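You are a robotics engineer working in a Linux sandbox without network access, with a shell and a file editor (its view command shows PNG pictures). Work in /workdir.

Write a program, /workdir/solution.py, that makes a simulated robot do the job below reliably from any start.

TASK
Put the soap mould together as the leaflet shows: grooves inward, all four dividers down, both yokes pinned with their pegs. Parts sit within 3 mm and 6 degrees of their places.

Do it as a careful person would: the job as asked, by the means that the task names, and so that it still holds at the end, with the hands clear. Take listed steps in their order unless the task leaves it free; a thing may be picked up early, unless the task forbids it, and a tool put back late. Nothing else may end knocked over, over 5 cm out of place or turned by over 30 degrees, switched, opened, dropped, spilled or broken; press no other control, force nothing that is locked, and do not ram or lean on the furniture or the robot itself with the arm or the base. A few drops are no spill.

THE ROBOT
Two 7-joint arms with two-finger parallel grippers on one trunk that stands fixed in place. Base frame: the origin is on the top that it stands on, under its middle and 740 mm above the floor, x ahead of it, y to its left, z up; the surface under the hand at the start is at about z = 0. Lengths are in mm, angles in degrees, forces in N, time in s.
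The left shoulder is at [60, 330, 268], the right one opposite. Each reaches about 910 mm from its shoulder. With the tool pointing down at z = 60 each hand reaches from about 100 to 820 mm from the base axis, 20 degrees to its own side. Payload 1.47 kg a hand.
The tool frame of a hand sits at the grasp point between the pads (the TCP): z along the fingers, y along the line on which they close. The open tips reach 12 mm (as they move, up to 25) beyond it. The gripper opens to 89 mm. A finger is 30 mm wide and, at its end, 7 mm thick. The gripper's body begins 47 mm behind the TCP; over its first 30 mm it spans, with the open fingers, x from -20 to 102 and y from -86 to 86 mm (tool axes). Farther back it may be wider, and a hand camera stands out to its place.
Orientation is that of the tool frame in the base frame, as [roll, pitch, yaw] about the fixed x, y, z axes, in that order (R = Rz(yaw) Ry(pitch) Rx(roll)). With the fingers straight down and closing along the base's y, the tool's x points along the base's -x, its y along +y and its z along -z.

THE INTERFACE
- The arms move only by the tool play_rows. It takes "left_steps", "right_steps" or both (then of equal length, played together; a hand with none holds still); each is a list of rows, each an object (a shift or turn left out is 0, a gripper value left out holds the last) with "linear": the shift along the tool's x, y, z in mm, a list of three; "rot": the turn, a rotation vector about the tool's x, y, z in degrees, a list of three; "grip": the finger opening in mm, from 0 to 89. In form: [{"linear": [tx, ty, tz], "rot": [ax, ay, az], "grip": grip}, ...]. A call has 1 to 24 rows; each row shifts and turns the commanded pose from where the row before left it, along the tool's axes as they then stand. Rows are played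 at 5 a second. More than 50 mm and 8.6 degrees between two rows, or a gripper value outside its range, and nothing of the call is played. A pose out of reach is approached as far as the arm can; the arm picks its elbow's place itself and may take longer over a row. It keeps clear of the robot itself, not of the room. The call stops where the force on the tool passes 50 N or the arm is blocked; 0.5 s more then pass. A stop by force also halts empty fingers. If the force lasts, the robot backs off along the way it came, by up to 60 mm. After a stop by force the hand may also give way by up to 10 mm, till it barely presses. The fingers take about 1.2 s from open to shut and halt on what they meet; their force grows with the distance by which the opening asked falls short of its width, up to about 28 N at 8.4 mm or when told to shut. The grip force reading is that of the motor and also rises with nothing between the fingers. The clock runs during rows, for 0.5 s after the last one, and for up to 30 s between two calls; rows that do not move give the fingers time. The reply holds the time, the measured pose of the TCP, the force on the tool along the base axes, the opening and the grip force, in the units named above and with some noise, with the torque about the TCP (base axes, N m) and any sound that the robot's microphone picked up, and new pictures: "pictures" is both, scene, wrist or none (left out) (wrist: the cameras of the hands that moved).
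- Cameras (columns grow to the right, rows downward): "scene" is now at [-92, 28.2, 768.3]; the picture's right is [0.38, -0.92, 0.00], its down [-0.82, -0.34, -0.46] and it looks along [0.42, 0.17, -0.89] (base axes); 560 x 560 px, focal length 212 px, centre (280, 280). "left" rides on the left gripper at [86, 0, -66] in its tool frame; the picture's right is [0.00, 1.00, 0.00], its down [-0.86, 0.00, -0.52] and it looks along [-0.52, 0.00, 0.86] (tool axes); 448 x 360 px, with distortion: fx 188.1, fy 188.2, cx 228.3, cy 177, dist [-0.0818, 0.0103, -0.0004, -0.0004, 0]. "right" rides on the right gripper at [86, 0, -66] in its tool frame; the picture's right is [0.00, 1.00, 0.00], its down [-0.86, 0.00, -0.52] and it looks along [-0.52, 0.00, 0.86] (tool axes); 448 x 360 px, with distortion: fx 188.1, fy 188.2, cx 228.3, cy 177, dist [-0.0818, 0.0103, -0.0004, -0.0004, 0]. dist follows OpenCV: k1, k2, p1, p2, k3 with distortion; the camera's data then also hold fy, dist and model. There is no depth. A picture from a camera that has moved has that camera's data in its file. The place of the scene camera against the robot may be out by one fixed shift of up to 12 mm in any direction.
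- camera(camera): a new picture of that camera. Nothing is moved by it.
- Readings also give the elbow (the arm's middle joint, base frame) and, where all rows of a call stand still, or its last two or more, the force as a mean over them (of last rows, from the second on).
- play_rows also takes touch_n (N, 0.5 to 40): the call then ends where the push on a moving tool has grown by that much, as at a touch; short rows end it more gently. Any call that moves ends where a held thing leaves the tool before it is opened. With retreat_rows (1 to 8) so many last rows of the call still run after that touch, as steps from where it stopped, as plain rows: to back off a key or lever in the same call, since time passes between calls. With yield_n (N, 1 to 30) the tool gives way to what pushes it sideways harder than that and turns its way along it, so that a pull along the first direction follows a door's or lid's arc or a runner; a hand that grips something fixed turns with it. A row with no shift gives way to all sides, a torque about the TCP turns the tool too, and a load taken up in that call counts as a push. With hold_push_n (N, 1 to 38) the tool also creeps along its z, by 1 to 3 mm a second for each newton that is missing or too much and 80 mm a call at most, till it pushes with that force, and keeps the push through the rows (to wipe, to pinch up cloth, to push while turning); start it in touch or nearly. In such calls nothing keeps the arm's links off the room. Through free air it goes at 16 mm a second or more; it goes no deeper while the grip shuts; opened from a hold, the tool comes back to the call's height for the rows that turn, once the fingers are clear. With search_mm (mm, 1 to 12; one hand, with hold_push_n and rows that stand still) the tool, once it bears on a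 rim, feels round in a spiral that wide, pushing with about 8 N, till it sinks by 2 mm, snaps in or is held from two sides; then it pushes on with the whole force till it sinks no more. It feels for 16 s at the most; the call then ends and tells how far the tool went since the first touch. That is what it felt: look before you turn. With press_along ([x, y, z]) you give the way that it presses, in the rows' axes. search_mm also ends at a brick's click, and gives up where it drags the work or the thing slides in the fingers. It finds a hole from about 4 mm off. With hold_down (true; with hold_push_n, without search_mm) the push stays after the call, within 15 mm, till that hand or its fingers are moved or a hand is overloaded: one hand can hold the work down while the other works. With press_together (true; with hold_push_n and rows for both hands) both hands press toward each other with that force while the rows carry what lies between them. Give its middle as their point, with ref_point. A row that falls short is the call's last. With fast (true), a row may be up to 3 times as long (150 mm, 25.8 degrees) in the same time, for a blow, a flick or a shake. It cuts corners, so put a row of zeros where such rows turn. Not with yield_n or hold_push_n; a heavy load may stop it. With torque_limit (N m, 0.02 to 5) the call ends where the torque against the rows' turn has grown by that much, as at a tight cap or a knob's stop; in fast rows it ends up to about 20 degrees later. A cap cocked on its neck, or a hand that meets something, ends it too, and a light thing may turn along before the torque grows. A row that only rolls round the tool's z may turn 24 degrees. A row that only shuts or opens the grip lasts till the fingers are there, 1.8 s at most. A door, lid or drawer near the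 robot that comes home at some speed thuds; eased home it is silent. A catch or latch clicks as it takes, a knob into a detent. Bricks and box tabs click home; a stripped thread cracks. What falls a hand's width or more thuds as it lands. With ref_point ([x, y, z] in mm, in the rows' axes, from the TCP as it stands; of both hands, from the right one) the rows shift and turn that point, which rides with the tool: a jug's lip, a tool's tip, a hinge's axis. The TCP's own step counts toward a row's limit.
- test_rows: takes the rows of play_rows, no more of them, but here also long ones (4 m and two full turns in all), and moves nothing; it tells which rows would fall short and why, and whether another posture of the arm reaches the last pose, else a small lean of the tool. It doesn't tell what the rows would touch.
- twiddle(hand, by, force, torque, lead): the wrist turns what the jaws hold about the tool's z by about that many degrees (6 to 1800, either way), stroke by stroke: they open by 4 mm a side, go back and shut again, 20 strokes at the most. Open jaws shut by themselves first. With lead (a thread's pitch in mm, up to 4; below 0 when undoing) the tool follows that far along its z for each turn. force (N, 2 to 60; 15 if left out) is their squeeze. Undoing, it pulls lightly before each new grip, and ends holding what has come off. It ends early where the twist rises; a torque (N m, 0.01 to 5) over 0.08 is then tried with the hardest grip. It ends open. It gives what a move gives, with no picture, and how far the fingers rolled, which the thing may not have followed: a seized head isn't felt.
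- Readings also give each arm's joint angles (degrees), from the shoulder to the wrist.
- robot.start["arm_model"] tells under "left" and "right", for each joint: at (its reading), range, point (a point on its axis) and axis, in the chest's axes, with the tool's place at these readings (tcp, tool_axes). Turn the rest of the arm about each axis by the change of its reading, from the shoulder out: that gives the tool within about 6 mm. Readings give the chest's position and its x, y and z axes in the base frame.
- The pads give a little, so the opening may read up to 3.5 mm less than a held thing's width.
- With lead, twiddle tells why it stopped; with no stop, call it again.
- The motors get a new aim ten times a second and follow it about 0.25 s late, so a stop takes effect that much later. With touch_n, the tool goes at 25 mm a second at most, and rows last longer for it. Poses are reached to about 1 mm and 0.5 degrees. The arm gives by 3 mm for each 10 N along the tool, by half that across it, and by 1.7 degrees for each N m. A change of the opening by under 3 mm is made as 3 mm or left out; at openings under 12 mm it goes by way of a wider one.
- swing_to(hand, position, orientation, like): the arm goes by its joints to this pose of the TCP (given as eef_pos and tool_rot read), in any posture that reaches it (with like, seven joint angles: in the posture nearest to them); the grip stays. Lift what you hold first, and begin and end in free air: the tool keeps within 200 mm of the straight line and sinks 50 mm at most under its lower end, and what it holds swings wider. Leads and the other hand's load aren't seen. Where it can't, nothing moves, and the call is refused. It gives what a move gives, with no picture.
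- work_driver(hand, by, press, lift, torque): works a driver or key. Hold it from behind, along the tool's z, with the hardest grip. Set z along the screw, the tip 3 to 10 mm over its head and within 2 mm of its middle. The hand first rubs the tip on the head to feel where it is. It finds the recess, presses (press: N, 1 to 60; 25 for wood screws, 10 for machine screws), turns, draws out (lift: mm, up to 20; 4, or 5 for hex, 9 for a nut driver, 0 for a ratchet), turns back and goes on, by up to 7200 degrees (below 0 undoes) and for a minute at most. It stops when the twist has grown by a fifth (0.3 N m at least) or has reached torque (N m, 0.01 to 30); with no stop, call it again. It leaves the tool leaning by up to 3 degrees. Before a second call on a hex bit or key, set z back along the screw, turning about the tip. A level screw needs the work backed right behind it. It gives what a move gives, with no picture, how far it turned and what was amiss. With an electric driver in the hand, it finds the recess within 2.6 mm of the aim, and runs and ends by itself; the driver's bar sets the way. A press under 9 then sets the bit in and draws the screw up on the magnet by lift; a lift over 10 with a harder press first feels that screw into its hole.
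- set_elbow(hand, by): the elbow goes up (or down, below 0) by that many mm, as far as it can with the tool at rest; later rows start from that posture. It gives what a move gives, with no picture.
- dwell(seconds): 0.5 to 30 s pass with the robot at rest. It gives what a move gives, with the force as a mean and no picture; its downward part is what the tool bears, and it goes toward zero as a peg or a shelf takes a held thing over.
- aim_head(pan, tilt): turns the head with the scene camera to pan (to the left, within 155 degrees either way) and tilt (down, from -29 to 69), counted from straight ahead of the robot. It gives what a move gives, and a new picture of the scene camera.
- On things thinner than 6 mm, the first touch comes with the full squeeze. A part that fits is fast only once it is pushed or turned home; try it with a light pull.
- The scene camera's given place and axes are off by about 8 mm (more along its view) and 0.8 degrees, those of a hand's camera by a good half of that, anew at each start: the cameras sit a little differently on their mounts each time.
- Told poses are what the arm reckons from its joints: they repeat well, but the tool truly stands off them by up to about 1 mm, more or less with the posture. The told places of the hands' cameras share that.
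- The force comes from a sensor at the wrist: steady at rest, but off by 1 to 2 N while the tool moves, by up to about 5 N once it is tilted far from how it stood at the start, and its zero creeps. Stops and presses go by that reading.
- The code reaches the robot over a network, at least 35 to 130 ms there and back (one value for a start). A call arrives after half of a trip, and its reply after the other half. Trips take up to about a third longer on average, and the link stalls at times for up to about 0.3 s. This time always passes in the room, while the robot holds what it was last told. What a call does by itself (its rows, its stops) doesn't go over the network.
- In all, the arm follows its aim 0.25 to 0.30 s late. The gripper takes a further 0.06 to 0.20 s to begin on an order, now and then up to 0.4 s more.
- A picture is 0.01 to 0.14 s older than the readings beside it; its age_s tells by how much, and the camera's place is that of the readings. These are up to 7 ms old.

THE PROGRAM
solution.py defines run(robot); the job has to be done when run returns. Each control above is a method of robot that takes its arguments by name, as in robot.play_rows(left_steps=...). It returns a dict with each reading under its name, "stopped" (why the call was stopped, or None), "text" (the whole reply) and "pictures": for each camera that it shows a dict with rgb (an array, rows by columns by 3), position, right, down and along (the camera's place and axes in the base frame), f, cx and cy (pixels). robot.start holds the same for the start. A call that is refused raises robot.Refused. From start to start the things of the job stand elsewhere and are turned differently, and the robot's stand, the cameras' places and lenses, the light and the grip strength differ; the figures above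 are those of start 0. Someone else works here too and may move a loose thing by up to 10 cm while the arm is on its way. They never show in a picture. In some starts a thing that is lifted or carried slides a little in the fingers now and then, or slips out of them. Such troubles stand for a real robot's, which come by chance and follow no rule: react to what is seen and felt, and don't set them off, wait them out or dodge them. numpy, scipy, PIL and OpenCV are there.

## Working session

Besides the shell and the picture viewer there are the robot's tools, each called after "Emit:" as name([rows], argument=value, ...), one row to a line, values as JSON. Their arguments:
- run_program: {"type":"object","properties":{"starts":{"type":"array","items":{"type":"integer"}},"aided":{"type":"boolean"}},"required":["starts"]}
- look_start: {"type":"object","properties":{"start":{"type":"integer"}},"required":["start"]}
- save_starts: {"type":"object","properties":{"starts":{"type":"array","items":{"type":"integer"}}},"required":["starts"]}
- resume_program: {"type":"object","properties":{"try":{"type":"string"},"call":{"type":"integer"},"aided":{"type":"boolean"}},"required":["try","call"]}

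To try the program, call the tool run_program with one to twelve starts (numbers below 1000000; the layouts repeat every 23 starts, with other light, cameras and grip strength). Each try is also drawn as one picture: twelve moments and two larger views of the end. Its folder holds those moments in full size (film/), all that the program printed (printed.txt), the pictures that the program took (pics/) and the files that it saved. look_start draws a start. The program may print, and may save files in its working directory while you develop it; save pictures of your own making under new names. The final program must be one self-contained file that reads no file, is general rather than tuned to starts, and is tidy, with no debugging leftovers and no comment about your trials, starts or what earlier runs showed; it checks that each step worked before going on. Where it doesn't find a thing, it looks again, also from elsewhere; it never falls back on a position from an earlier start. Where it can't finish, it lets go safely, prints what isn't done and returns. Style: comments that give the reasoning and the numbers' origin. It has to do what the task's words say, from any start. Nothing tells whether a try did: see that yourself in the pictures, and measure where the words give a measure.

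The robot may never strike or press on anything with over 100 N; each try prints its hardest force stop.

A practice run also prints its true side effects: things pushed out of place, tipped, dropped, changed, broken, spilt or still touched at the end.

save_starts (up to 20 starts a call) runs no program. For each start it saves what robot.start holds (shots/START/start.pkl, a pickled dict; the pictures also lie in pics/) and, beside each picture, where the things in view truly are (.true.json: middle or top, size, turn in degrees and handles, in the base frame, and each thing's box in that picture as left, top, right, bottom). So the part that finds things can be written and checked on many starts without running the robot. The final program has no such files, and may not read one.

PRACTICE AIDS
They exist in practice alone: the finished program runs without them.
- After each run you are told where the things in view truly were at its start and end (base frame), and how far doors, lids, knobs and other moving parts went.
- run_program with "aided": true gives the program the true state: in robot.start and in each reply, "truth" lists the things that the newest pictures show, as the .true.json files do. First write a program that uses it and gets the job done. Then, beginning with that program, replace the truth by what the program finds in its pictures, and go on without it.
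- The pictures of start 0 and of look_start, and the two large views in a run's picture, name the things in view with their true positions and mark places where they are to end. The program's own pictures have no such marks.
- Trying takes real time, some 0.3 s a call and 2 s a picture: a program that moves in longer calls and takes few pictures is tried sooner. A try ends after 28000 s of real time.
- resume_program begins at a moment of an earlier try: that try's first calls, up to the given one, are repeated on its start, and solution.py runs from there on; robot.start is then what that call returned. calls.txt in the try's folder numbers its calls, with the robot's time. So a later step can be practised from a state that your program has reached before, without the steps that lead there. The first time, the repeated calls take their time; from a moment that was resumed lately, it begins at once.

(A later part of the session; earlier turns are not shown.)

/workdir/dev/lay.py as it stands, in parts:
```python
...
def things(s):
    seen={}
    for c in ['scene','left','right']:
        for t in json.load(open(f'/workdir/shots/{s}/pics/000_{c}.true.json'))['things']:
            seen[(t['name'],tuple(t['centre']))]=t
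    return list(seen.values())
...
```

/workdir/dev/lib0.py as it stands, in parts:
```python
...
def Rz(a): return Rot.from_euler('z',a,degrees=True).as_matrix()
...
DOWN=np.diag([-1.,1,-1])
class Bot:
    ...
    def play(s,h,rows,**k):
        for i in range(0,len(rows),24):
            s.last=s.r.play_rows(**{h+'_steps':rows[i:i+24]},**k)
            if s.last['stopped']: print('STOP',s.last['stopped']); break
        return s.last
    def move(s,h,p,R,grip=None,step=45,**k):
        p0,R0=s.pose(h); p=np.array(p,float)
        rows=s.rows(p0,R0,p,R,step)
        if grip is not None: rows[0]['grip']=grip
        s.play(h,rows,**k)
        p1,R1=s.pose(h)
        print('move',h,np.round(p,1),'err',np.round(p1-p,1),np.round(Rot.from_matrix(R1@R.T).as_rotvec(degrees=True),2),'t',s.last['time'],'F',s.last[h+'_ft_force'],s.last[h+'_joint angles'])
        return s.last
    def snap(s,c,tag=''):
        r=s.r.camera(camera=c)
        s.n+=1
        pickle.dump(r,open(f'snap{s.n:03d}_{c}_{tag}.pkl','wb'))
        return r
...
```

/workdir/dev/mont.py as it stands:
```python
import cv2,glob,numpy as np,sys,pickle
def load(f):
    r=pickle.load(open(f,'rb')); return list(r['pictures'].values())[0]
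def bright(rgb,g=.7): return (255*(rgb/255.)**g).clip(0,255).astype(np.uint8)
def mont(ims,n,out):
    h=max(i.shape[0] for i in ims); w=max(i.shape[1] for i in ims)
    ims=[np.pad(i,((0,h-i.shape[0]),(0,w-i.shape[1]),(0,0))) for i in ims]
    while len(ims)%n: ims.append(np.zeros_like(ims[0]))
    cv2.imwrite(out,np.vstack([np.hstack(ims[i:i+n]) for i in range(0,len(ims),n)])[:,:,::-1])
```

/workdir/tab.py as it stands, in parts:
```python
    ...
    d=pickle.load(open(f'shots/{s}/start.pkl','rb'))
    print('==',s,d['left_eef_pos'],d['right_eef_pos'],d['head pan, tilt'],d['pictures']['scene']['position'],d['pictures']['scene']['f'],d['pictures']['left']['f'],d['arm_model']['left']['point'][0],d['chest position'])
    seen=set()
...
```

View /workdir/dev/a.png

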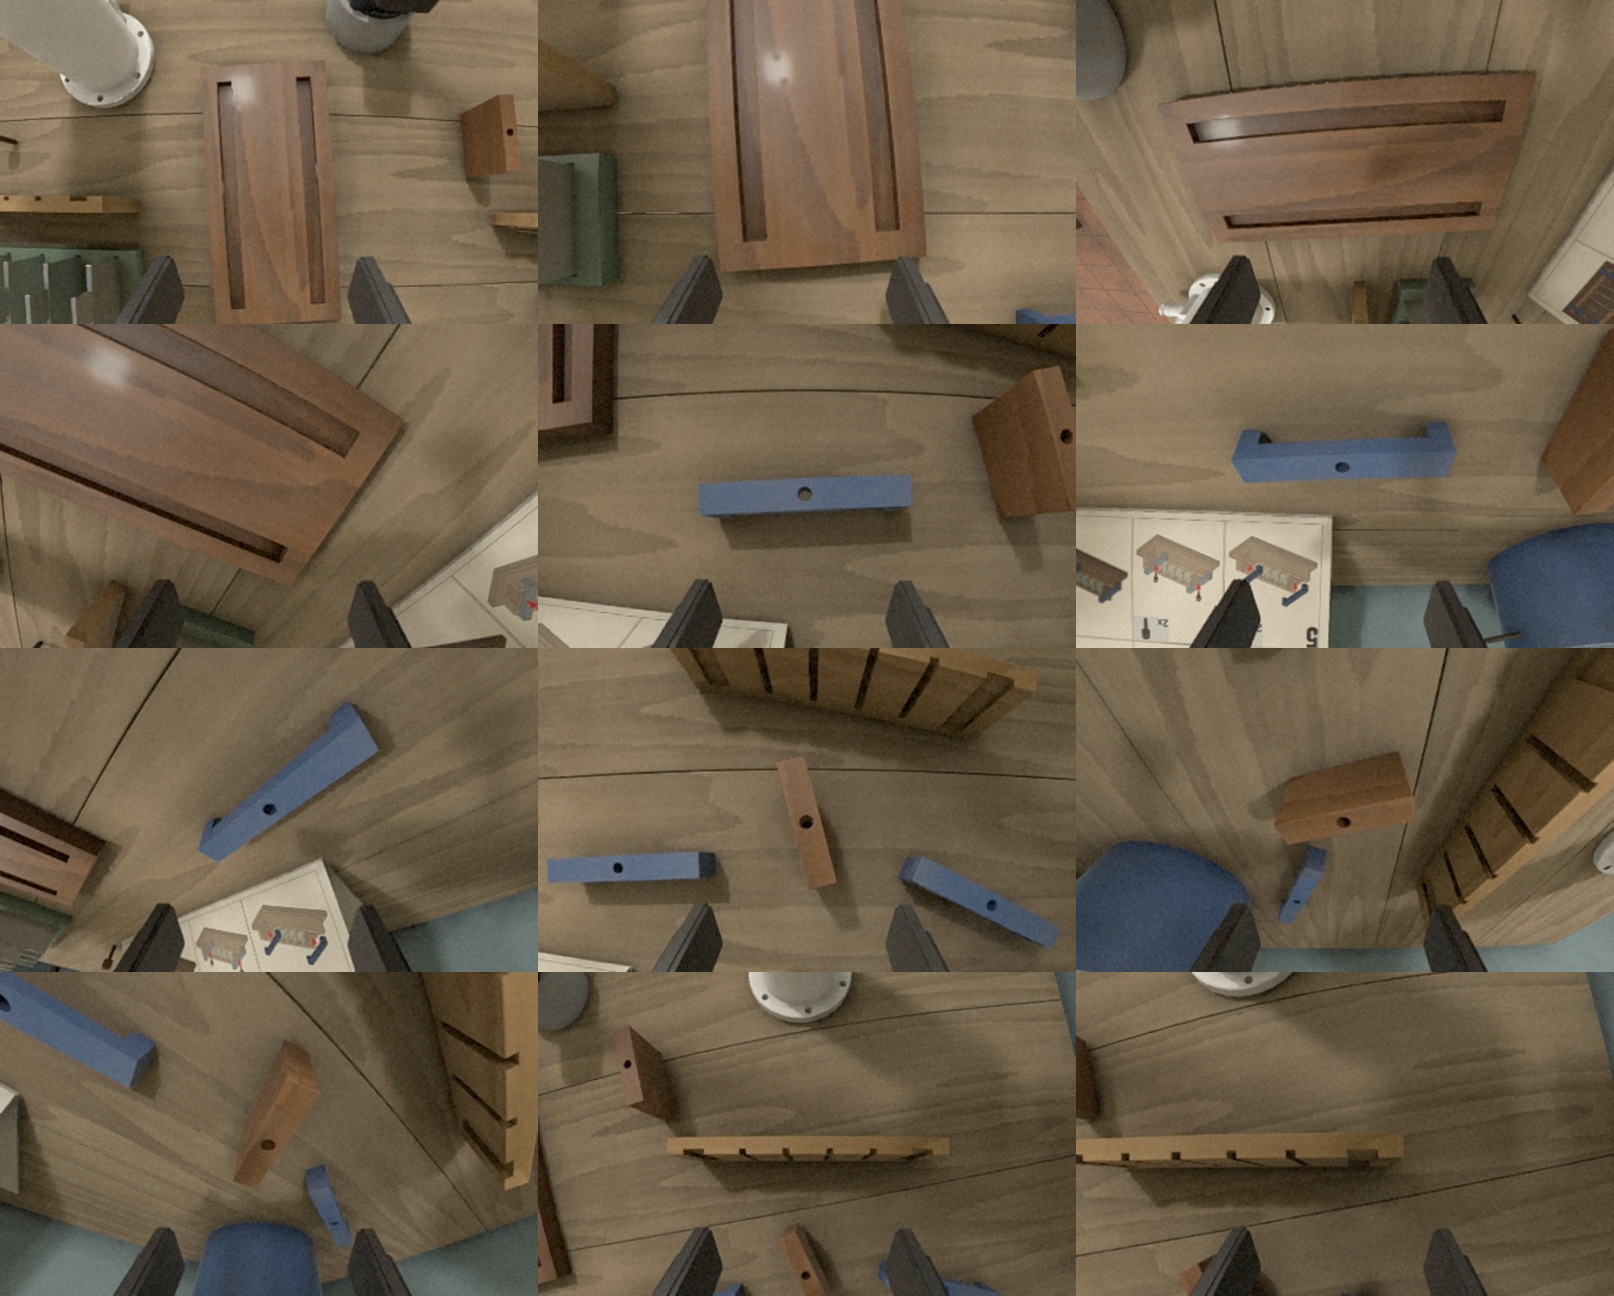

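View /workdir/dev/b.png

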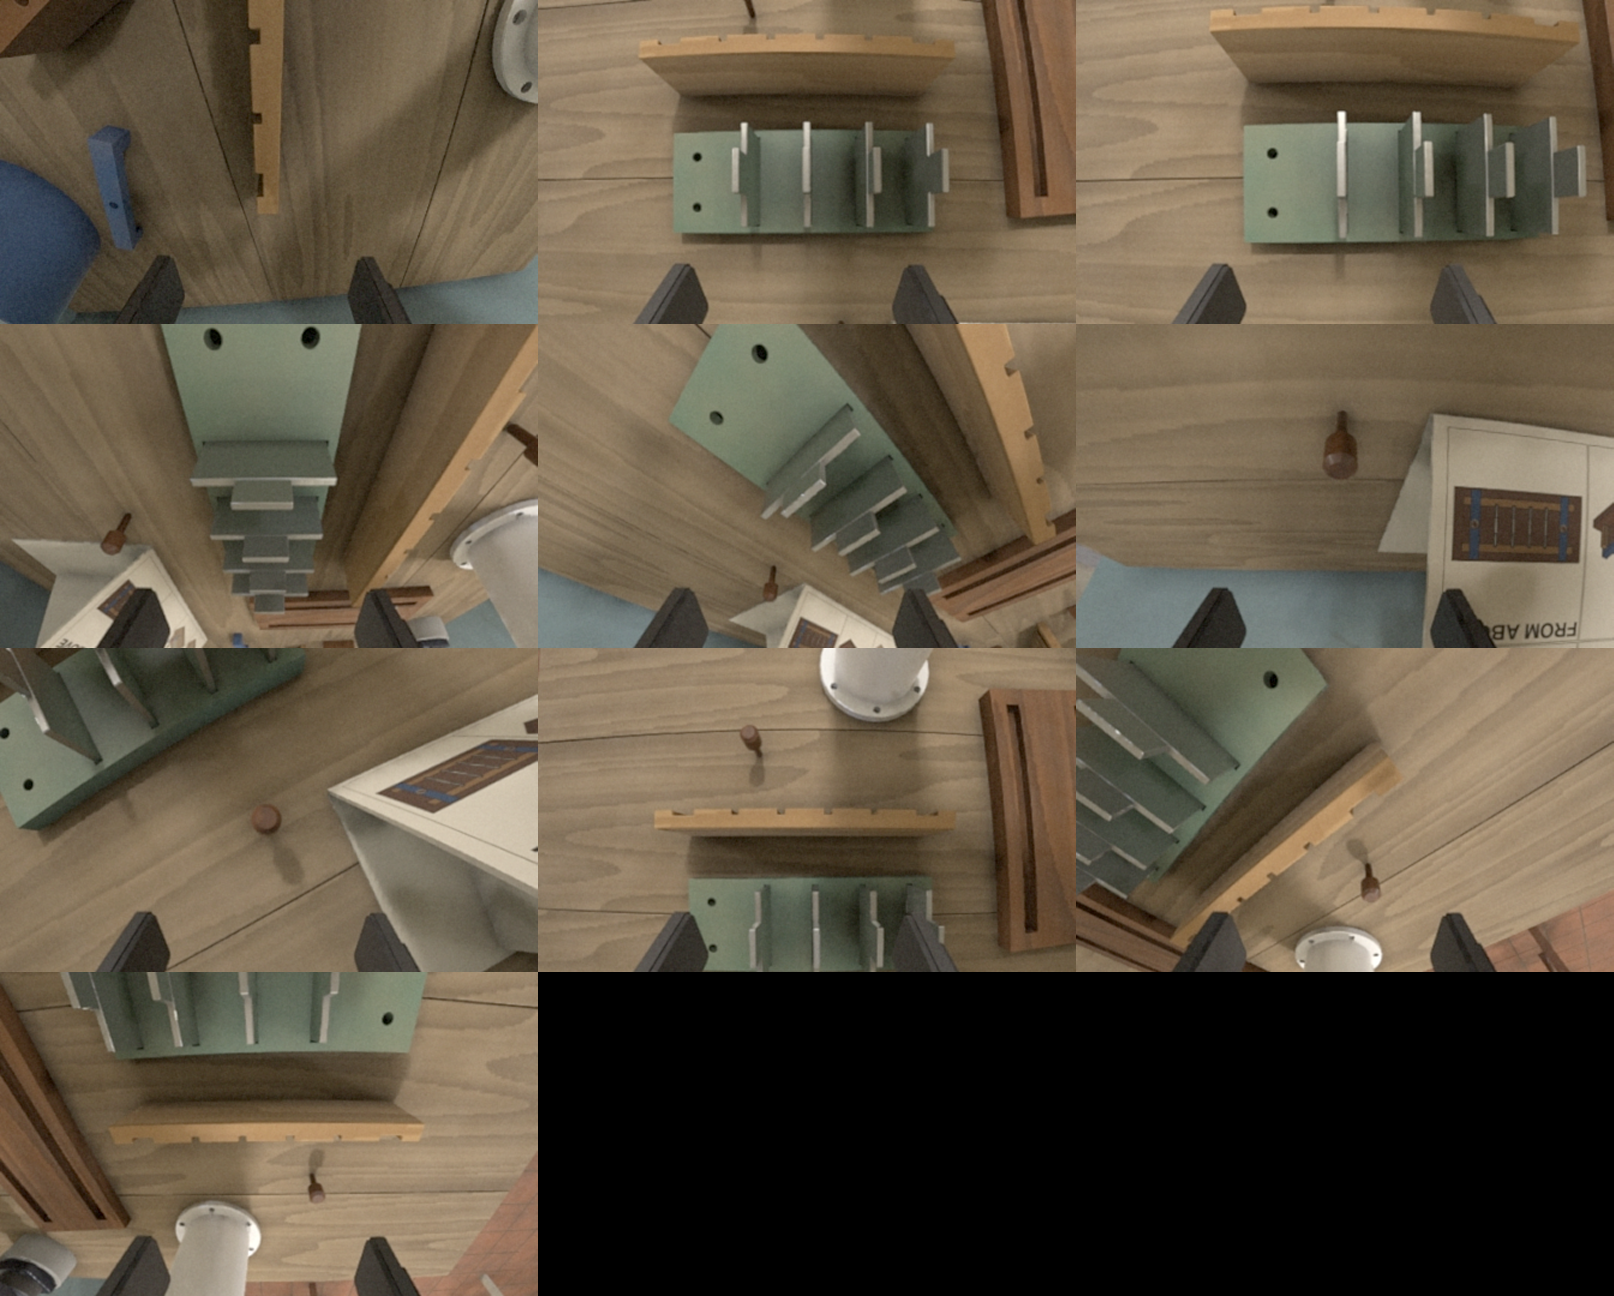

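```bash
cd /workdir/dev; cat > cam0.py <<'E'
from mont import *
from lib0 import *
def proj(pic,P):
    M=np.array([pic['right'],pic['down'],pic['along']]); q=(P-pic['position'])@M.T
    x=q[...,0]/q[...,2];y=q[...,1]/q[...,2]
    if 'dist' in pic:
        k1,k2,p1,p2,_=pic['dist']; r2=x*x+y*y; d=1+k1*r2+k2*r2*r2
        x,y=x*d+2*p1*x*y+p2*(r2+2*x*x),y*d+p1*(r2+2*y*y)+2*p2*x*y
    return np.stack([x*pic['f']+pic['cx'],y*pic.get('fy',pic['f'])+pic['cy']],-1)
def ortho(pic,o,ex,ey,xr,yr,s,grid=10):
    xs=np.arange(xr[0],xr[1],1/s);ys=np.arange(yr[0],yr[1],1/s)
    P=np.array(o,float)+xs[None,:,None]*ex+ys[:,None,None]*ey
    uv=proj(pic,P).astype(np.float32)
    im=cv2.remap(bright(pic['rgb']),uv[...,0],uv[...,1],cv2.INTER_CUBIC)
    if grid:
      for x in range(int(np.ceil(xr[0]/grid))*grid,xr[1],grid):
        c=int(round((x-xr[0])*s)); im[:8,c]=(255,255,0); im[::int(s*2),c]=(0,255,255)
        if x%(2*grid)==0: cv2.putText(im,str(x),(c-10,20),0,.4,(255,255,0))
      for y in range(int(np.ceil(yr[0]/grid))*grid,yr[1],grid):
        c=int(round((y-yr[0])*s)); im[c,:8]=(255,255,0); im[c,::int(s*2)]=(0,255,255)
        cv2.putText(im,str(y),(10,c+4),0,.4,(255,255,0))
    return im
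E
python3 -c "
from cam0 import *
f=sorted(glob.glob('../runs/005_start1/snap*.pkl'));P=[load(x) for x in f]
def o(i,c,yaw,xr,yr,s): 
    R=Rz(yaw);return ortho(P[i],c,R[:,0],R[:,1],xr,yr,s)
a=[o(0,[231,-118,20],-176,(-160,160),(-80,80),4),o(10,[282,299,66],79,(-160,160),(-20,20),4),o(19,[247,-408,66],-90,(-160,160),(-20,20),4)]
b=np.hstack([o(4,[432,124,30],93,(-80,80),(-20,20),4),o(7,[402,275,57],195,(-80,80),(-20,20),4)])
c=np.hstack([o(14,[351,-449,80],1,(-80,80),(-20,20),4),o(14,[351,-449,60],1,(-80,80),(-20,20),4)])
cv2.imwrite('a.png',np.vstack(a+[b,c])[:,:,::-1])
"
```

```text
(no output)
```

View /workdir/dev/a.png

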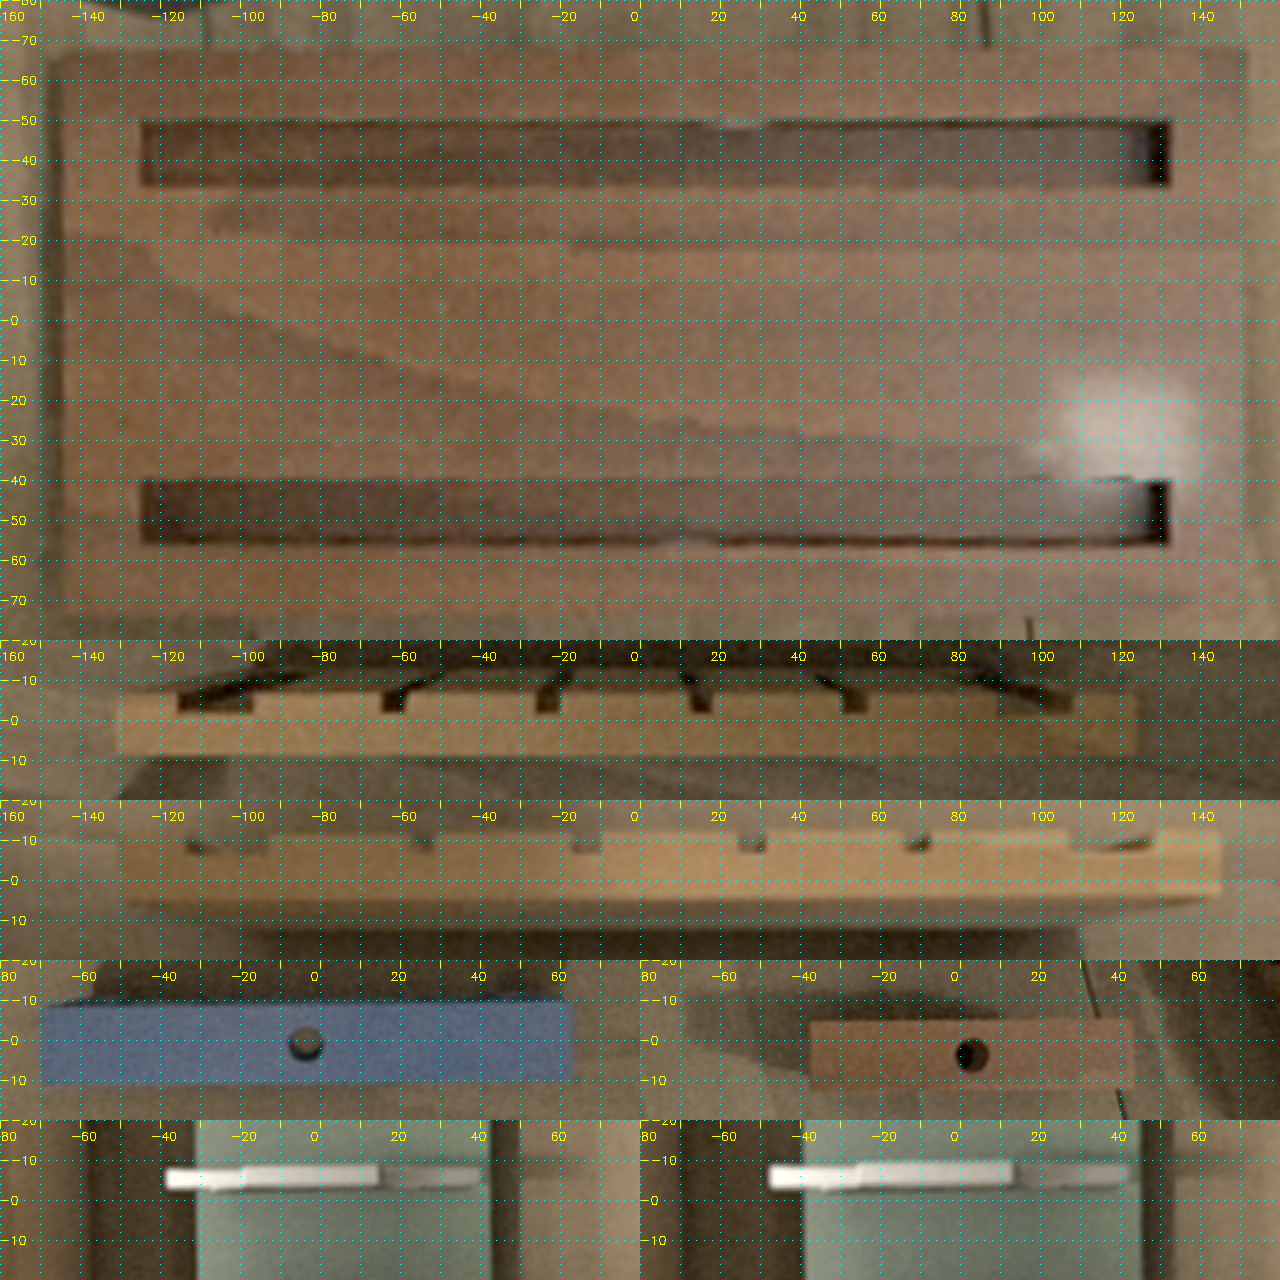

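```bash
cd /workdir/dev; python3 -c "
from mont import *
from lay import things
S={}
for s in range(26):
    for t in things(s): S.setdefault(t['name'],set()).add((tuple(t['size']),tuple(t['foot_top_z'])))
print(S)
ims=[]
for s in range(2,26,2):
    d=pickle.load(open(f'../shots/{s}/start.pkl','rb'))
    ims.append(d['pictures']['scene']['rgb'][130:410,90:470])
mont(ims,4,'a.png')
for s in range(26):
    d=pickle.load(open(f'../shots/{s}/start.pkl','rb'))
    print(s,[(d['pictures'][h]['f'],d['pictures'][h]['cx'],d['pictures'][h]['dist'][0]) for h in('left','right')][0], np.median(d['pictures']['left']['rgb'][:150].reshape(-1,3),0),np.median(d['pictures']['right']['rgb'][:150].reshape(-1,3),0)) if s%3==0 else 0
"
```

```text
{'mould base': {((300.0, 144.0, 20.0), (0.0, 20.0))}, 'grooved side': {((260.0, 16.0, 66.0), (0.0, 66.0))}, 'end block': {((18.0, 83.0, 57.0), (0.0, 57.0))}, 'locking peg': {((18.0, 18.0, 49.0), (0.0, 49.0)), ((18.0, 18.0, 49.0), (-2.0, 20.0))}, 'blue yoke': {((20.0, 136.0, 30.0), (0.0, 30.0))}, 'divider': {((5.0, 83.0, 76.0), (4.0, 80.0))}, 'divider holder': {((260.0, 100.0, 18.0), (0.0, 18.0))}, 'leaflet': {((420.0, 193.0, 265.0), (0.0, 265.0))}, 'soap pot': {((281.0, 190.0, 130.0), (0.0, 130.0))}}
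0 (188.1, 228.3, np.float64(-0.0818)) [78. 60. 41.] [78. 60. 41.]
3 (188.1, 228.3, np.float64(-0.0818)) [74. 62. 46.] [72. 57. 40.]
6 (188.1, 228.3, np.float64(-0.0818)) [69. 59. 47.] [70. 65. 54.]
9 (188.1, 228.3, np.float64(-0.0818)) [62. 48. 32.] [99. 81. 57.]
12 (188.1, 228.3, np.float64(-0.0818)) [115.  94.  68.] [102.  81.  59.]
15 (188.1, 228.3, np.float64(-0.0818)) [66. 51. 36.] [74. 68. 53.]
18 (188.1, 228.3, np.float64(-0.0818)) [69. 54. 38.] [64. 52. 37.]
21 (188.1, 228.3, np.float64(-0.0818)) [70. 59. 39.] [82. 69. 50.]
24 (188.1, 228.3, np.float64(-0.0818)) [67. 57. 43.] [82. 71. 54.]
```

View /workdir/dev/a.png

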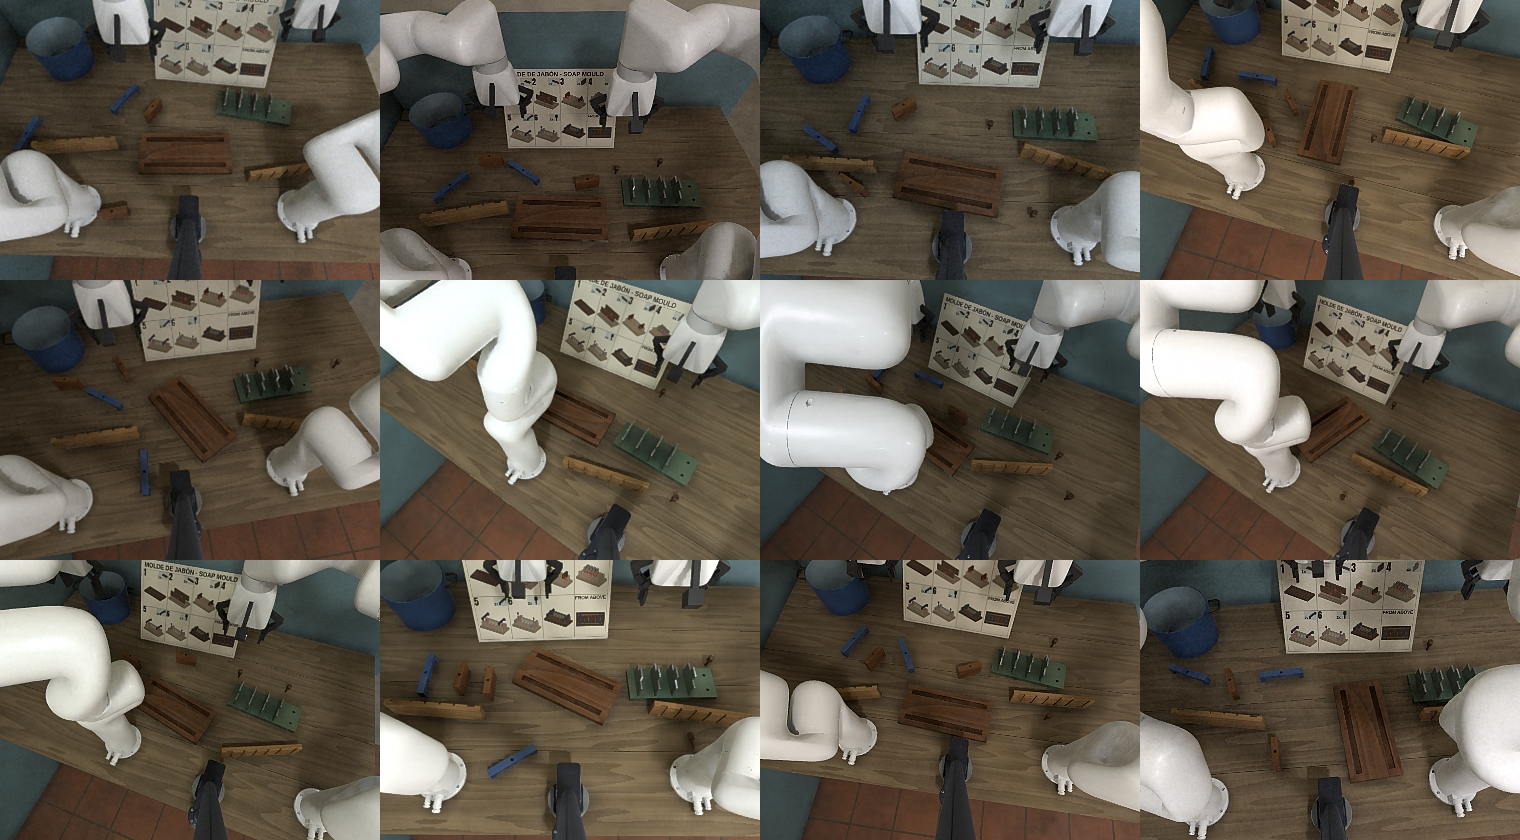

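```bash
cd /workdir/dev; python3 -c "
from lay import things
for s in range(26):
    for t in things(s):
        if t['tilt']!=0 or t['foot_top_z'][0]<0: print(s,t)
import pickle
d=pickle.load(open('../shots/0/start.pkl','rb'))
from lib0 import *
for h in('left','right'):
  m=d['arm_model'][h]
  P=np.array(m['point']);A=np.array(m['axis']);T=np.array(m['tcp']);X=np.array(m['tool_axes']).T
  # back to zero pose
  for i in range(6,-1,-1):
    R=Rot.from_rotvec(-A[i]/np.linalg.norm(A[i])*m['at'][i],degrees=True).as_matrix()
    P[i+1:]=(P[i+1:]-P[i])@R.T+P[i];A[i+1:]=A[i+1:]@R.T;T=R@(T-P[i])+P[i];X=R@X
  print(np.round(P,1),np.round(A,3),T,np.round(X,3))
"; grep -c . ../runs/005_start1/printed.txt; head -30 ../runs/005_start1/printed.txt | cut -c1-170
```

```text
20 {'name': 'locking peg', 'centre': [161.0, -342.0, 9.0], 'size': [18.0, 18.0, 49.0], 'yaw': 94.0, 'tilt': 90, 'foot_top_z': [-2.0, 20.0], 'box': [127, -10, 146, 28]}
[[ 60.  330.    0. ]
 [ 60.  330.    0. ]
 [ 60.  330.  293.1]
 [112.5 330.  293.1]
 [ 35.  330.1 635.6]
 [ 35.  330.1 635.6]
 [-41.1 330.  732.6]] [[ 0.  0. -1.]
 [ 0.  1.  0.]
 [ 0.  0. -1.]
 [ 0.  1. -0.]
 [-0. -0. -1.]
 [ 0.  1. -0.]
 [ 0. -0. -1.]] [-41.10562821 330.06720981 882.39237496] [[-1.  0. -0.]
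 [-0. -1.  0.]
 [-0.  0.  1.]]
[[  60.  -330.     0. ]
 [  60.  -330.     0. ]
 [  60.1 -330.   293. ]
 [ 112.5 -330.   293.1]
 [  35.1 -330.   635.5]
 [  35.1 -330.   635.5]
 [ -40.9 -330.   732.5]] [[ 0.  0.  1.]
 [ 0.  1.  0.]
 [ 0.  0.  1.]
 [ 0.  1. -0.]
 [ 0.  0.  1.]
 [ 0.  1. -0.]
 [ 0.  0.  1.]] [ -40.9544294  -329.9721211   882.29845003] [[-1. -0.  0.]
 [ 0. -1.  0.]
 [ 0.  0.  1.]]
59
move right [ 350. -600.  300.] err [ 0.3  0.4 -0.1] [-0. -0.  0.] t 2.2 F [-0.3, 0.0, 0.1] [-77.1, -18.7, 29.6, 121.4, 9.4, 75.3, 128.7]
move left [400. -37. 300.] err [-0.3  0.8 -0.3] [-0.  -0.1 -0. ] t 3.2 F [-0.2, 0.1, 0.1] [38.2, 3.9, 9.4, 100.6, -0.7, 75.5, -132.3]
move left [ 292.3 -118.   190. ] err [ 0.7 -0.6  1.3] [-0.17  0.   -0.2 ] t 4.6 F [-0.2, -0.2, 0.0] [39.1, 23.9, 15.1, 94.0, 18.8, 82.4, -132.0]
move left [ 292.3 -118.   168.1] err [-0.7 -0.1 -0.5] [0.34 0.   0.29] t 5.5 F [-0.1, 0.1, 0.2] [39.3, 25.2, 15.1, 96.1, 18.6, 79.4, -132.2]
move left [ 291.6 -118.1  190. ] err [ 0.2  1.  -0.2] [ 0.  -0.1 -0. ] t 6.3 F [-0.3, 0.2, 0.0] [38.9, 23.7, 15.4, 94.5, 18.6, 82.2, -131.3]
move left [ 382.6 -118.   190. ] err [ 0.2 -0.7  0.2] [-0.17  0.4   0.2 ] t 7.5 F [0.1, 0.4, 0.1] [37.1, 37.1, 11.2, 73.1, 16.1, 92.2, -135.0]
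move left [ 382.6 -118.    68.5] err [ 0.5 -0.4  0. ] [-0.26 -0.1  -0.25] t 8.8 F [0.2, 0.2, 0.3] [36.9, 44.4, 11.7, 81.3, 14.4, 77.2, -139.4]
move left [ 383.1 -118.4  190. ] err [-0.3  0.3 -0.8] [ 0.09 -0.1   0.05] t 10.0 F [-0.2, 0.3, -0.8] [37.2, 36.7, 11.2, 73.7, 15.7, 91.6, -135.3]
move left [ 231.  -132.2  190. ] err [ 0.2 -0.6 -0.1] [ 0.   0.1 -0.3] t 13.2 F [0.2, -0.3, 0.0] [-2.5, 31.7, 83.0, 113.4, -34.5, 66.8, -175.7]
move left [ 231.  -132.2  140.6] err [-1.1  0.9 -0.4] [-0.   0.1  0.1] t 14.2 F [-0.1, 0.1, 0.3] [0.3, 37.4, 79.0, 116.9, -42.0, 62.5, -170.6]
move left [ 229.9 -131.3  190. ] err [0.5 0.1 0.2] [ 0.2 -0.2 -0. ] t 15.3 F [0.3, 0.1, 0.3] [-3.5, 38.1, 87.2, 112.9, -40.9, 70.7, -170.8]
move left [ 346.1 -145.8  190. ] err [-0.4 -0.7  0.7] [-0.26 -0.15  0.2 ] t 16.7 F [-0.1, -0.3, 0.3] [3.5, 39.7, 72.0, 97.8, -39.5, 72.3, -155.3]
move left [ 346.1 -145.8   93.9] err [-0.2  0.2 -0.5] [0.35 0.2  0.1 ] t 17.9 F [0.0, -0.3, 0.3] [7.3, 46.1, 63.7, 103.2, -46.7, 62.5, -151.6]
move left [ 345.9 -145.6  190. ] err [ 0.9  1.  -0.2] [-0.14  0.04  0.1 ] t 19.2 F [0.0, -0.2, -0.1] [3.9, 39.1, 71.0, 97.6, -38.6, 72.5, -156.0]
move left [497.6 124.  190. ] err [ 0.8 -1.6  0.6] [-0.09  0.1  -0.05] t 21.6 F [-0.4, -0.1, -0.1] [-19.7, 43.4, 58.1, 82.2, -17.0, 98.9, -140.4]
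move left [497.6 124.   66.8] err [ 0.5  0.5 -0.4] [ 0.09  0.1  -0.15] t 23.0 F [0.0, 0.3, 0.1] [-19.1, 52.3, 53.4, 90.2, -24.0, 84.8, -140.1]
move left [498.1 124.5 190. ] err [-0.5  0.9  0.6] [-0.09 -0.2   0.05] t 24.4 F [0.1, 0.5, -0.1] [-20.5, 43.1, 58.5, 82.9, -17.3, 98.7, -140.4]
move left [442.8 124.  190. ] err [-0.4 -0.6 -0.3] [-0.09 -0.1  -0.15] t 26.6 F [0.1, -0.5, 0.0] [-95.8, 25.4, 130.1, 146.5, -60.6, 40.2, -102.2]
move left [442.8 124.  118.7] err [0.4 0.9 0. ] [ 0.26 -0.    0.04] t 27.6 F [0.0, -0.7, -0.2] [-94.5, 9.4, 122.6, 149.0, -66.9, 22.4, -93.2]
move left [444.8 113.3 108.3] err [-0.1 -0.8  0.3] [-0.07  0.06 -0.33] t 29.5 F [0.0, -0.1, 0.1] [-68.8, 21.8, 91.9, 146.4, -45.2, 21.7, -160.0]
move left [444.7 112.5 190. ] err [-0.5  0.  -0.8] [ 0.07 -0.06  0.13] t 30.6 F [-0.3, -0.2, 0.2] [-83.6, 33.4, 113.7, 141.9, -43.5, 40.5, -160.5]
move left [465.9 275.  190. ] err [0.3 0.3 1.1] [-0.09  0.    0.05] t 32.8 F [-0.1, 0.3, -0.2] [-50.4, 35.2, 70.0, 100.9, -20.4, 97.1, -152.4]
move left [465.9 275.   93.9] err [-1.1 -0.7 -1.1] [-0.09  0.2  -0.05] t 34.0 F [-0.1, 0.4, -0.2] [-46.4, 42.6, 62.7, 107.3, -27.0, 85.5, -150.2]
move left [464.8 274.3 190. ] err [0.3 1.  0.6] [-0.  -0.4  0.1] t 35.3 F [0.2, 0.3, -0.1] [-50.4, 34.3, 69.5, 101.4, -19.8, 96.5, -152.9]
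move left [402.  291.7 190. ] err [-0.2  0.1 -0.1] [0.1 0.  0.1] t 38.5 F [0.5, -0.3, -0.4] [-119.5, 23.1, 140.2, 140.6, -34.1, 70.0, -50.3]
move left [402.  291.7 123.3] err [-0.2 -0.3 -0.2] [ 0.1   0.19 -0.04] t 39.5 F [0.3, -0.3, -0.3] [-118.2, 14.5, 135.2, 146.1, -34.5, 56.2, -49.1]
move left [414.8 285.7 123.3] err [-0.2 -0.2  0.6] [-0.36 -0.3  -0.06] t 41.6 F [0.3, -0.4, -0.4] [-118.3, 27.2, 130.2, 155.4, -55.0, 44.6, -85.6]
move left [414.6 285.5 190. ] err [ 0.8 -0.2 -0.1] [0.07 0.06 0.03] t 42.7 F [0.5, -0.4, 0.2] [-119.6, 36.5, 138.0, 150.4, -48.6, 58.8, -90.8]
move left [354.9 284.8 190. ] err [-0.6 -0.1  0.3] [0.19 0.07 0.1 ] t 45.1 F [0.3, 0.1, -0.2] [-83.4, 29.9, 101.5, 126.2, -20.5, 93.2, -157.9]
move left [354.9 284.8 162. ] err [-0.1 -0.  -0.5] [0.27 0.05 0.14] t 46.1 F [0.0, 0.9, 0.1] [-79.9, 29.3, 96.2, 128.6, -21.7, 88.7, -158.2]
```

```bash
cd /workdir; cat dev/lib0.py > solution.py; cat >> solution.py <<'E'
def run(robot):
    b=Bot(robot)
    b.move('right',[350,-600,300],DOWN)
    b.move('left',[350,-37,150],DOWN)
    def show(tag):
        r=b.last
        print(tag,r['time'],r['left_eef_pos'],r['left_tool_rot'],r['left_ft_force'],r['left_gripper_width'],r['left_finger_force'])
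    def P(tag,rows,**k):
        b.play('left',rows,**k);show(tag)
    for i in range(3):
        b.last=robot.dwell(seconds=1);show('dwell')
    for i in range(3): P('zero',[{}])
    for i in range(6): P('y+.3',[dict(linear=[0,.3,0])])
    for i in range(6): P('y-.3',[dict(linear=[0,-.3,0])])
    for i in range(4): P('rz.1',[dict(rot=[0,0,.1])])
    for i in range(4): P('z+2',[dict(linear=[0,0,2])])
    for i in range(3):
        P('z+20',[dict(linear=[0,0,20])]);P('z-20',[dict(linear=[0,0,-20])])
    for i in range(3):
        P('z+20 00',[dict(linear=[0,0,20]),{},{}]);P('z-20 00',[dict(linear=[0,0,-20]),{},{}])
    for i in range(2):
        P('z+10 t',[dict(linear=[0,0,2])]*5,touch_n=3);P('z-10',[dict(linear=[0,0,-2])]*5)
    for g in (60,40,25,10,0):
        P('grip',[dict(grip=g)]); b.snap('left','g%d'%g)
    print(robot.test_rows(left_steps=[dict(linear=[-500,0,0]),dict(rot=[0,0,100])]))
    print(robot.test_rows(left_steps=[dict(linear=[50,0,0]),dict(rot=[0,0,-100])]))
    print(robot.test_rows(left_steps=[dict(linear=[50,0,0]),dict(rot=[0,0,100])]))
E
```

```text
(no output)
```

Emit:
run_program(starts=[1])

```text
start 1: the program ran to its end; ended at 53 s after 57 calls; force stops 0; side effects: none; picture: runs/006_start1/film.png
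truly, at the start (base frame, mm): mould base middle [231.0, -118.0, 10.0], turned -176.0 degrees; grooved side middle [282.0, 299.0, 33.0], turned 79.0 degrees; end block middle [402.0, 275.0, 28.0], turned 105.0 degrees; blue yoke middle [432.0, 124.0, 15.0], turned 3.0 degrees; grooved side middle [247.0, -408.0, 33.0], turned -90.0 degrees; end block middle [165.0, 137.0, 28.0], turned -86.0 degrees; blue yoke middle [460.0, 419.0, 15.0], turned -25.0 degrees; locking peg middle [499.0, -363.0, 25.0], turned 5.0 degrees; divider middle [350.0, -299.0, 42.0], turned -89.0 degrees; divider middle [350.0, -349.0, 42.0], turned -89.0 degrees; divider middle [351.0, -399.0, 42.0], turned -89.0 degrees; divider middle [351.0, -449.0, 42.0], turned -89.0 degrees; leaflet middle [606.0, -106.0, 133.0], turned -94.0 degrees; divider holder middle [351.0, -404.0, 9.0], turned -89.0 degrees
truly, at the end (base frame, mm): mould base middle [231.0, -118.0, 10.0], turned -176.0 degrees; grooved side middle [282.0, 299.0, 33.0], turned 79.0 degrees; end block middle [402.0, 275.0, 28.0], turned 105.0 degrees; blue yoke middle [432.0, 124.0, 15.0], turned 3.0 degrees; locking peg middle [163.0, -462.0, 25.0], turned 160.0 degrees; grooved side middle [247.0, -408.0, 33.0], turned -90.0 degrees; end block middle [165.0, 137.0, 28.0], turned -86.0 degrees; blue yoke middle [460.0, 419.0, 15.0], turned -25.0 degrees; locking peg middle [499.0, -363.0, 25.0], turned 5.0 degrees; divider middle [350.0, -299.0, 42.0], turned -89.0 degrees; divider middle [350.0, -349.0, 42.0], turned -89.0 degrees; divider middle [351.0, -399.0, 42.0], turned -89.0 degrees; divider middle [351.0, -449.0, 42.0], turned -89.0 degrees; leaflet middle [606.0, -106.0, 133.0], turned -94.0 degrees; divider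 holder middle [351.0, -404.0, 9.0], turned -89.0 degrees
147.7] [180.0, 0.0, 179.5] [0.3, 0.1, 0.1] 88.7 0.0
z+2 25.4 [350.4, -36.7, 145.5] [180.0, 0.0, 179.5] [0.0, -0.3, -0.1] 88.7 0.0
z+2 26.2 [350.5, -36.3, 143.5] [180.0, 0.0, 179.5] [0.2, 0.0, 0.2] 88.7 0.2
z+2 27.1 [350.5, -36.7, 142.2] [180.0, 0.0, 179.5] [0.1, -0.3, -0.2] 88.7 0.0
z+20 27.9 [349.9, -36.3, 122.6] [180.0, 0.0, 179.5] [0.0, 0.2, 0.2] 88.7 0.1
z-20 28.7 [350.5, -36.5, 141.6] [180.0, 0.0, 179.5] [0.2, 0.0, 0.1] 88.7 0.1
z+20 29.5 [350.2, -36.4, 122.4] [180.0, 0.0, 179.5] [0.1, -0.1, -0.1] 88.7 0.2
z-20 30.3 [350.3, -36.3, 142.2] [180.0, 0.0, 179.5] [0.1, 0.1, -0.1] 88.7 0.1
z+20 31.1 [350.3, -36.5, 122.2] [180.0, 0.0, 179.5] [-0.2, -0.3, -0.2] 88.7 0.0
z-20 31.9 [350.3, -36.2, 141.9] [180.0, 0.0, 179.5] [-0.2, -0.1, -0.1] 88.7 0.0
z+20 00 33.1 [350.0, -36.8, 121.7] [180.0, 0.0, 179.5] [0.1, -0.1, 0.4] 88.7 0.1
z-20 00 34.4 [350.0, -36.8, 142.3] [180.0, 0.0, 179.5] [0.0, -0.2, 0.2] 88.7 0.1
z+20 00 35.6 [350.5, -35.9, 122.3] [180.0, 0.0, 179.5] [-0.1, -0.1, 0.0] 88.7 0.1
z-20 00 36.8 [350.0, -36.5, 141.9] [180.0, 0.0, 179.5] [-0.1, -0.2, -0.2] 88.7 0.0
z+20 00 38.0 [349.9, -36.4, 122.1] [180.0, 0.0, 179.5] [0.1, -0.1, 0.1] 88.7 0.1
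z-20 00 39.2 [350.1, -36.3, 142.6] [180.0, 0.0, 179.5] [0.1, -0.1, 0.1] 88.7 0.1
z+10 t 40.8 [350.1, -36.6, 131.5] [180.0, 0.0, 179.5] [0.0, -0.1, 0.1] 88.7 0.1
z-10 42.5 [350.0, -36.1, 141.9] [180.0, 0.0, 179.5] [-0.1, -0.3, -0.3] 88.7 0.1
z+10 t 44.1 [350.0, -36.4, 131.7] [180.0, 0.0, 179.5] [0.3, 0.0, 0.0] 88.7 0.0
z-10 45.7 [350.1, -36.5, 141.9] [180.0, 0.0, 179.5] [-0.2, 0.0, 0.2] 88.7 0.1
grip 47.1 [350.2, -36.5, 141.9] [180.0, 0.0, 179.5] [-0.1, -0.4, 0.2] 60.1 0.1
grip 48.4 [350.1, -36.5, 141.8] [180.0, 0.0, 179.5] [-0.3, -0.2, 0.1] 40.0 0.0
grip 49.7 [350.1, -36.5, 141.8] [180.0, 0.0, 179.5] [-0.1, 0.0, 0.2] 24.8 0.0
grip 50.9 [350.2, -36.5, 141.7] [180.0, 0.0, 179.5] [-0.2, -0.1, 0.3] 9.9 0.0
grip 52.2 [350.2, -36.5, 141.7] [180.0, 0.0, 179.5] [-0.1, -0.3, 0.3] 0.0 18.3
{'stopped': None, 'text': 'left hand would fall short: row 1, 2 (row 1: the arm is stretched; short by 179.0 mm and 0.0 degrees; no clear posture reaches the last pose from here)', 'left hand would fall short': 'row 1, 2 (row 1: the arm is stretched; short by 179.0 mm and 0.0 degrees; no clear posture reaches the last pose from here)', 'pictures': {}}
{'stopped': None, 'text': 'every row is in reach', 'every row is in reach': '', 'pictures': {}}
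{'stopped': None, 'text': 'every row is in reach', 'every row is in reach': '', 'pictures': {}}
```

```bash
cd /workdir; cat runs/006_start1/printed.txt | cut -c1-700
```

```text
move right [ 350. -600.  300.] err [ 0.3  0.4 -0.1] [-0. -0.  0.] t 2.2 F [-0.3, 0.0, 0.1] [-77.1, -18.7, 29.6, 121.4, 9.4, 75.3, 128.7]
move left [350. -37. 150.] err [0.2 0.6 0.3] [-0.  -0.1 -0. ] t 3.6 F [-0.1, 0.0, 0.1] [40.3, 5.1, 11.5, 124.6, -1.4, 50.3, -127.3]
dwell 5.2 [350.1, -36.4, 150.1] [-180.0, 0.0, 180.0] [-0.1, 0.0, 0.1] 88.7 0.1
dwell 6.8 [350.1, -36.4, 150.1] [-180.0, 0.0, 180.0] [0.0, -0.1, 0.2] 88.7 0.1
dwell 8.3 [350.1, -36.4, 150.1] [-180.0, 0.0, 180.0] [0.1, -0.1, 0.0] 88.7 0.1
zero 9.1 [350.1, -36.4, 150.1] [-180.0, 0.0, 180.0] [0.0, 0.0, 0.2] 88.7 0.1
zero 9.9 [350.1, -36.4, 150.1] [-180.0, 0.0, 180.0] [0.0, 0.0, 0.2] 88.7 0.0
zero 10.8 [350.1, -36.4, 150.1] [-180.0, 0.0, 180.0] [0.0, 0.1, 0.1] 88.7 0.1
y+.3 11.6 [350.1, -36.4, 150.1] [-180.0, 0.0, 180.0] [0.3, -0.1, 0.0] 88.7 0.1
y+.3 12.4 [350.1, -36.4, 150.1] [-180.0, 0.0, 180.0] [-0.2, 0.0, -0.1] 88.7 0.0
y+.3 13.2 [350.4, -35.3, 150.1] [-180.0, 0.0, 180.0] [0.2, -0.2, 0.2] 88.7 0.1
y+.3 14.0 [350.3, -35.4, 150.1] [-180.0, 0.0, 180.0] [0.2, -0.2, 0.0] 88.7 0.0
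y+.3 14.8 [350.3, -35.4, 150.0] [-180.0, 0.0, 180.0] [0.0, -0.4, 0.3] 88.7 0.1
y+.3 15.7 [350.3, -35.4, 150.1] [-180.0, 0.0, 180.0] [0.2, -0.5, 0.0] 88.7 0.0
y-.3 16.5 [350.3, -35.4, 150.1] [-180.0, 0.0, 180.0] [0.1, -0.2, 0.0] 88.7 0.1
y-.3 17.3 [350.3, -35.4, 150.1] [-180.0, 0.0, 180.0] [0.1, -0.4, 0.2] 88.7 0.0
y-.3 18.1 [350.3, -35.4, 150.1] [-180.0, 0.0, 180.0] [0.0, -0.2, 0.1] 88.7 0.1
y-.3 18.9 [350.2, -36.2, 149.9] [-180.0, 0.0, 180.0] [0.1, -0.1, -0.2] 88.7 0.1
y-.3 19.7 [350.0, -36.4, 149.9] [-180.0, 0.0, 180.0] [0.1, 0.0, -0.2] 88.7 0.1
y-.3 20.5 [350.0, -36.4, 149.9] [-180.0, 0.0, 180.0] [0.1, 0.1, -0.2] 88.7 0.2
rz.1 21.4 [350.0, -36.4, 149.9] [-180.0, 0.0, 180.0] [0.3, -0.1, 0.0] 88.7 0.1
rz.1 22.2 [350.0, -36.4, 149.9] [-180.0, 0.0, 180.0] [0.1, 0.1, 0.0] 88.7 0.0
rz.1 23.0 [350.0, -36.4, 149.9] [-180.0, 0.0, 180.0] [0.1, 0.1, 0.0] 88.7 0.0
rz.1 23.8 [350.0, -36.4, 149.9] [180.0, 0.0, 179.5] [0.1, 0.0, 0.3] 88.7 0.0
z+2 24.6 [350.2, -36.3, 147.7] [180.0, 0.0, 179.5] [0.3, 0.1, 0.1] 88.7 0.0
z+2 25.4 [350.4, -36.7, 145.5] [180.0, 0.0, 179.5] [0.0, -0.3, -0.1] 88.7 0.0
z+2 26.2 [350.5, -36.3, 143.5] [180.0, 0.0, 179.5] [0.2, 0.0, 0.2] 88.7 0.2
z+2 27.1 [350.5, -36.7, 142.2] [180.0, 0.0, 179.5] [0.1, -0.3, -0.2] 88.7 0.0
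z+20 27.9 [349.9, -36.3, 122.6] [180.0, 0.0, 179.5] [0.0, 0.2, 0.2] 88.7 0.1
z-20 28.7 [350.5, -36.5, 141.6] [180.0, 0.0, 179.5] [0.2, 0.0, 0.1] 88.7 0.1
z+20 29.5 [350.2, -36.4, 122.4] [180.0, 0.0, 179.5] [0.1, -0.1, -0.1] 88.7 0.2
z-20 30.3 [350.3, -36.3, 142.2] [180.0, 0.0, 179.5] [0.1, 0.1, -0.1] 88.7 0.1
z+20 31.1 [350.3, -36.5, 122.2] [180.0, 0.0, 179.5] [-0.2, -0.3, -0.2] 88.7 0.0
z-20 31.9 [350.3, -36.2, 141.9] [180.0, 0.0, 179.5] [-0.2, -0.1, -0.1] 88.7 0.0
z+20 00 33.1 [350.0, -36.8, 121.7] [180.0, 0.0, 179.5] [0.1, -0.1, 0.4] 88.7 0.1
z-20 00 34.4 [350.0, -36.8, 142.3] [180.0, 0.0, 179.5] [0.0, -0.2, 0.2] 88.7 0.1
z+20 00 35.6 [350.5, -35.9, 122.3] [180.0, 0.0, 179.5] [-0.1, -0.1, 0.0] 88.7 0.1
z-20 00 36.8 [350.0, -36.5, 141.9] [180.0, 0.0, 179.5] [-0.1, -0.2, -0.2] 88.7 0.0
z+20 00 38.0 [349.9, -36.4, 122.1] [180.0, 0.0, 179.5] [0.1, -0.1, 0.1] 88.7 0.1
z-20 00 39.2 [350.1, -36.3, 142.6] [180.0, 0.0, 179.5] [0.1, -0.1, 0.1] 88.7 0.1
z+10 t 40.8 [350.1, -36.6, 131.5] [180.0, 0.0, 179.5] [0.0, -0.1, 0.1] 88.7 0.1
z-10 42.5 [350.0, -36.1, 141.9] [180.0, 0.0, 179.5] [-0.1, -0.3, -0.3] 88.7 0.1
z+10 t 44.1 [350.0, -36.4, 131.7] [180.0, 0.0, 179.5] [0.3, 0.0, 0.0] 88.7 0.0
z-10 45.7 [350.1, -36.5, 141.9] [180.0, 0.0, 179.5] [-0.2, 0.0, 0.2] 88.7 0.1
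grip 47.1 [350.2, -36.5, 141.9] [180.0, 0.0, 179.5] [-0.1, -0.4, 0.2] 60.1 0.1
grip 48.4 [350.1, -36.5, 141.8] [180.0, 0.0, 179.5] [-0.3, -0.2, 0.1] 40.0 0.0
grip 49.7 [350.1, -36.5, 141.8] [180.0, 0.0, 179.5] [-0.1, 0.0, 0.2] 24.8 0.0
grip 50.9 [350.2, -36.5, 141.7] [180.0, 0.0, 179.5] [-0.2, -0.1, 0.3] 9.9 0.0
grip 52.2 [350.2, -36.5, 141.7] [180.0, 0.0, 179.5] [-0.1, -0.3, 0.3] 0.0 18.3
{'stopped': None, 'text': 'left hand would fall short: row 1, 2 (row 1: the arm is stretched; short by 179.0 mm and 0.0 degrees; no clear posture reaches the last pose from here)', 'left hand would fall short': 'row 1, 2 (row 1: the arm is stretched; short by 179.0 mm and 0.0 degrees; no clear posture reaches the last pose from here)', 'pictures': {}}
{'stopped': None, 'text': 'every row is in reach', 'every row is in reach': '', 'pictures': {}}
{'stopped': None, 'text': 'every row is in reach', 'every row is in reach': '', 'pictures': {}}
```

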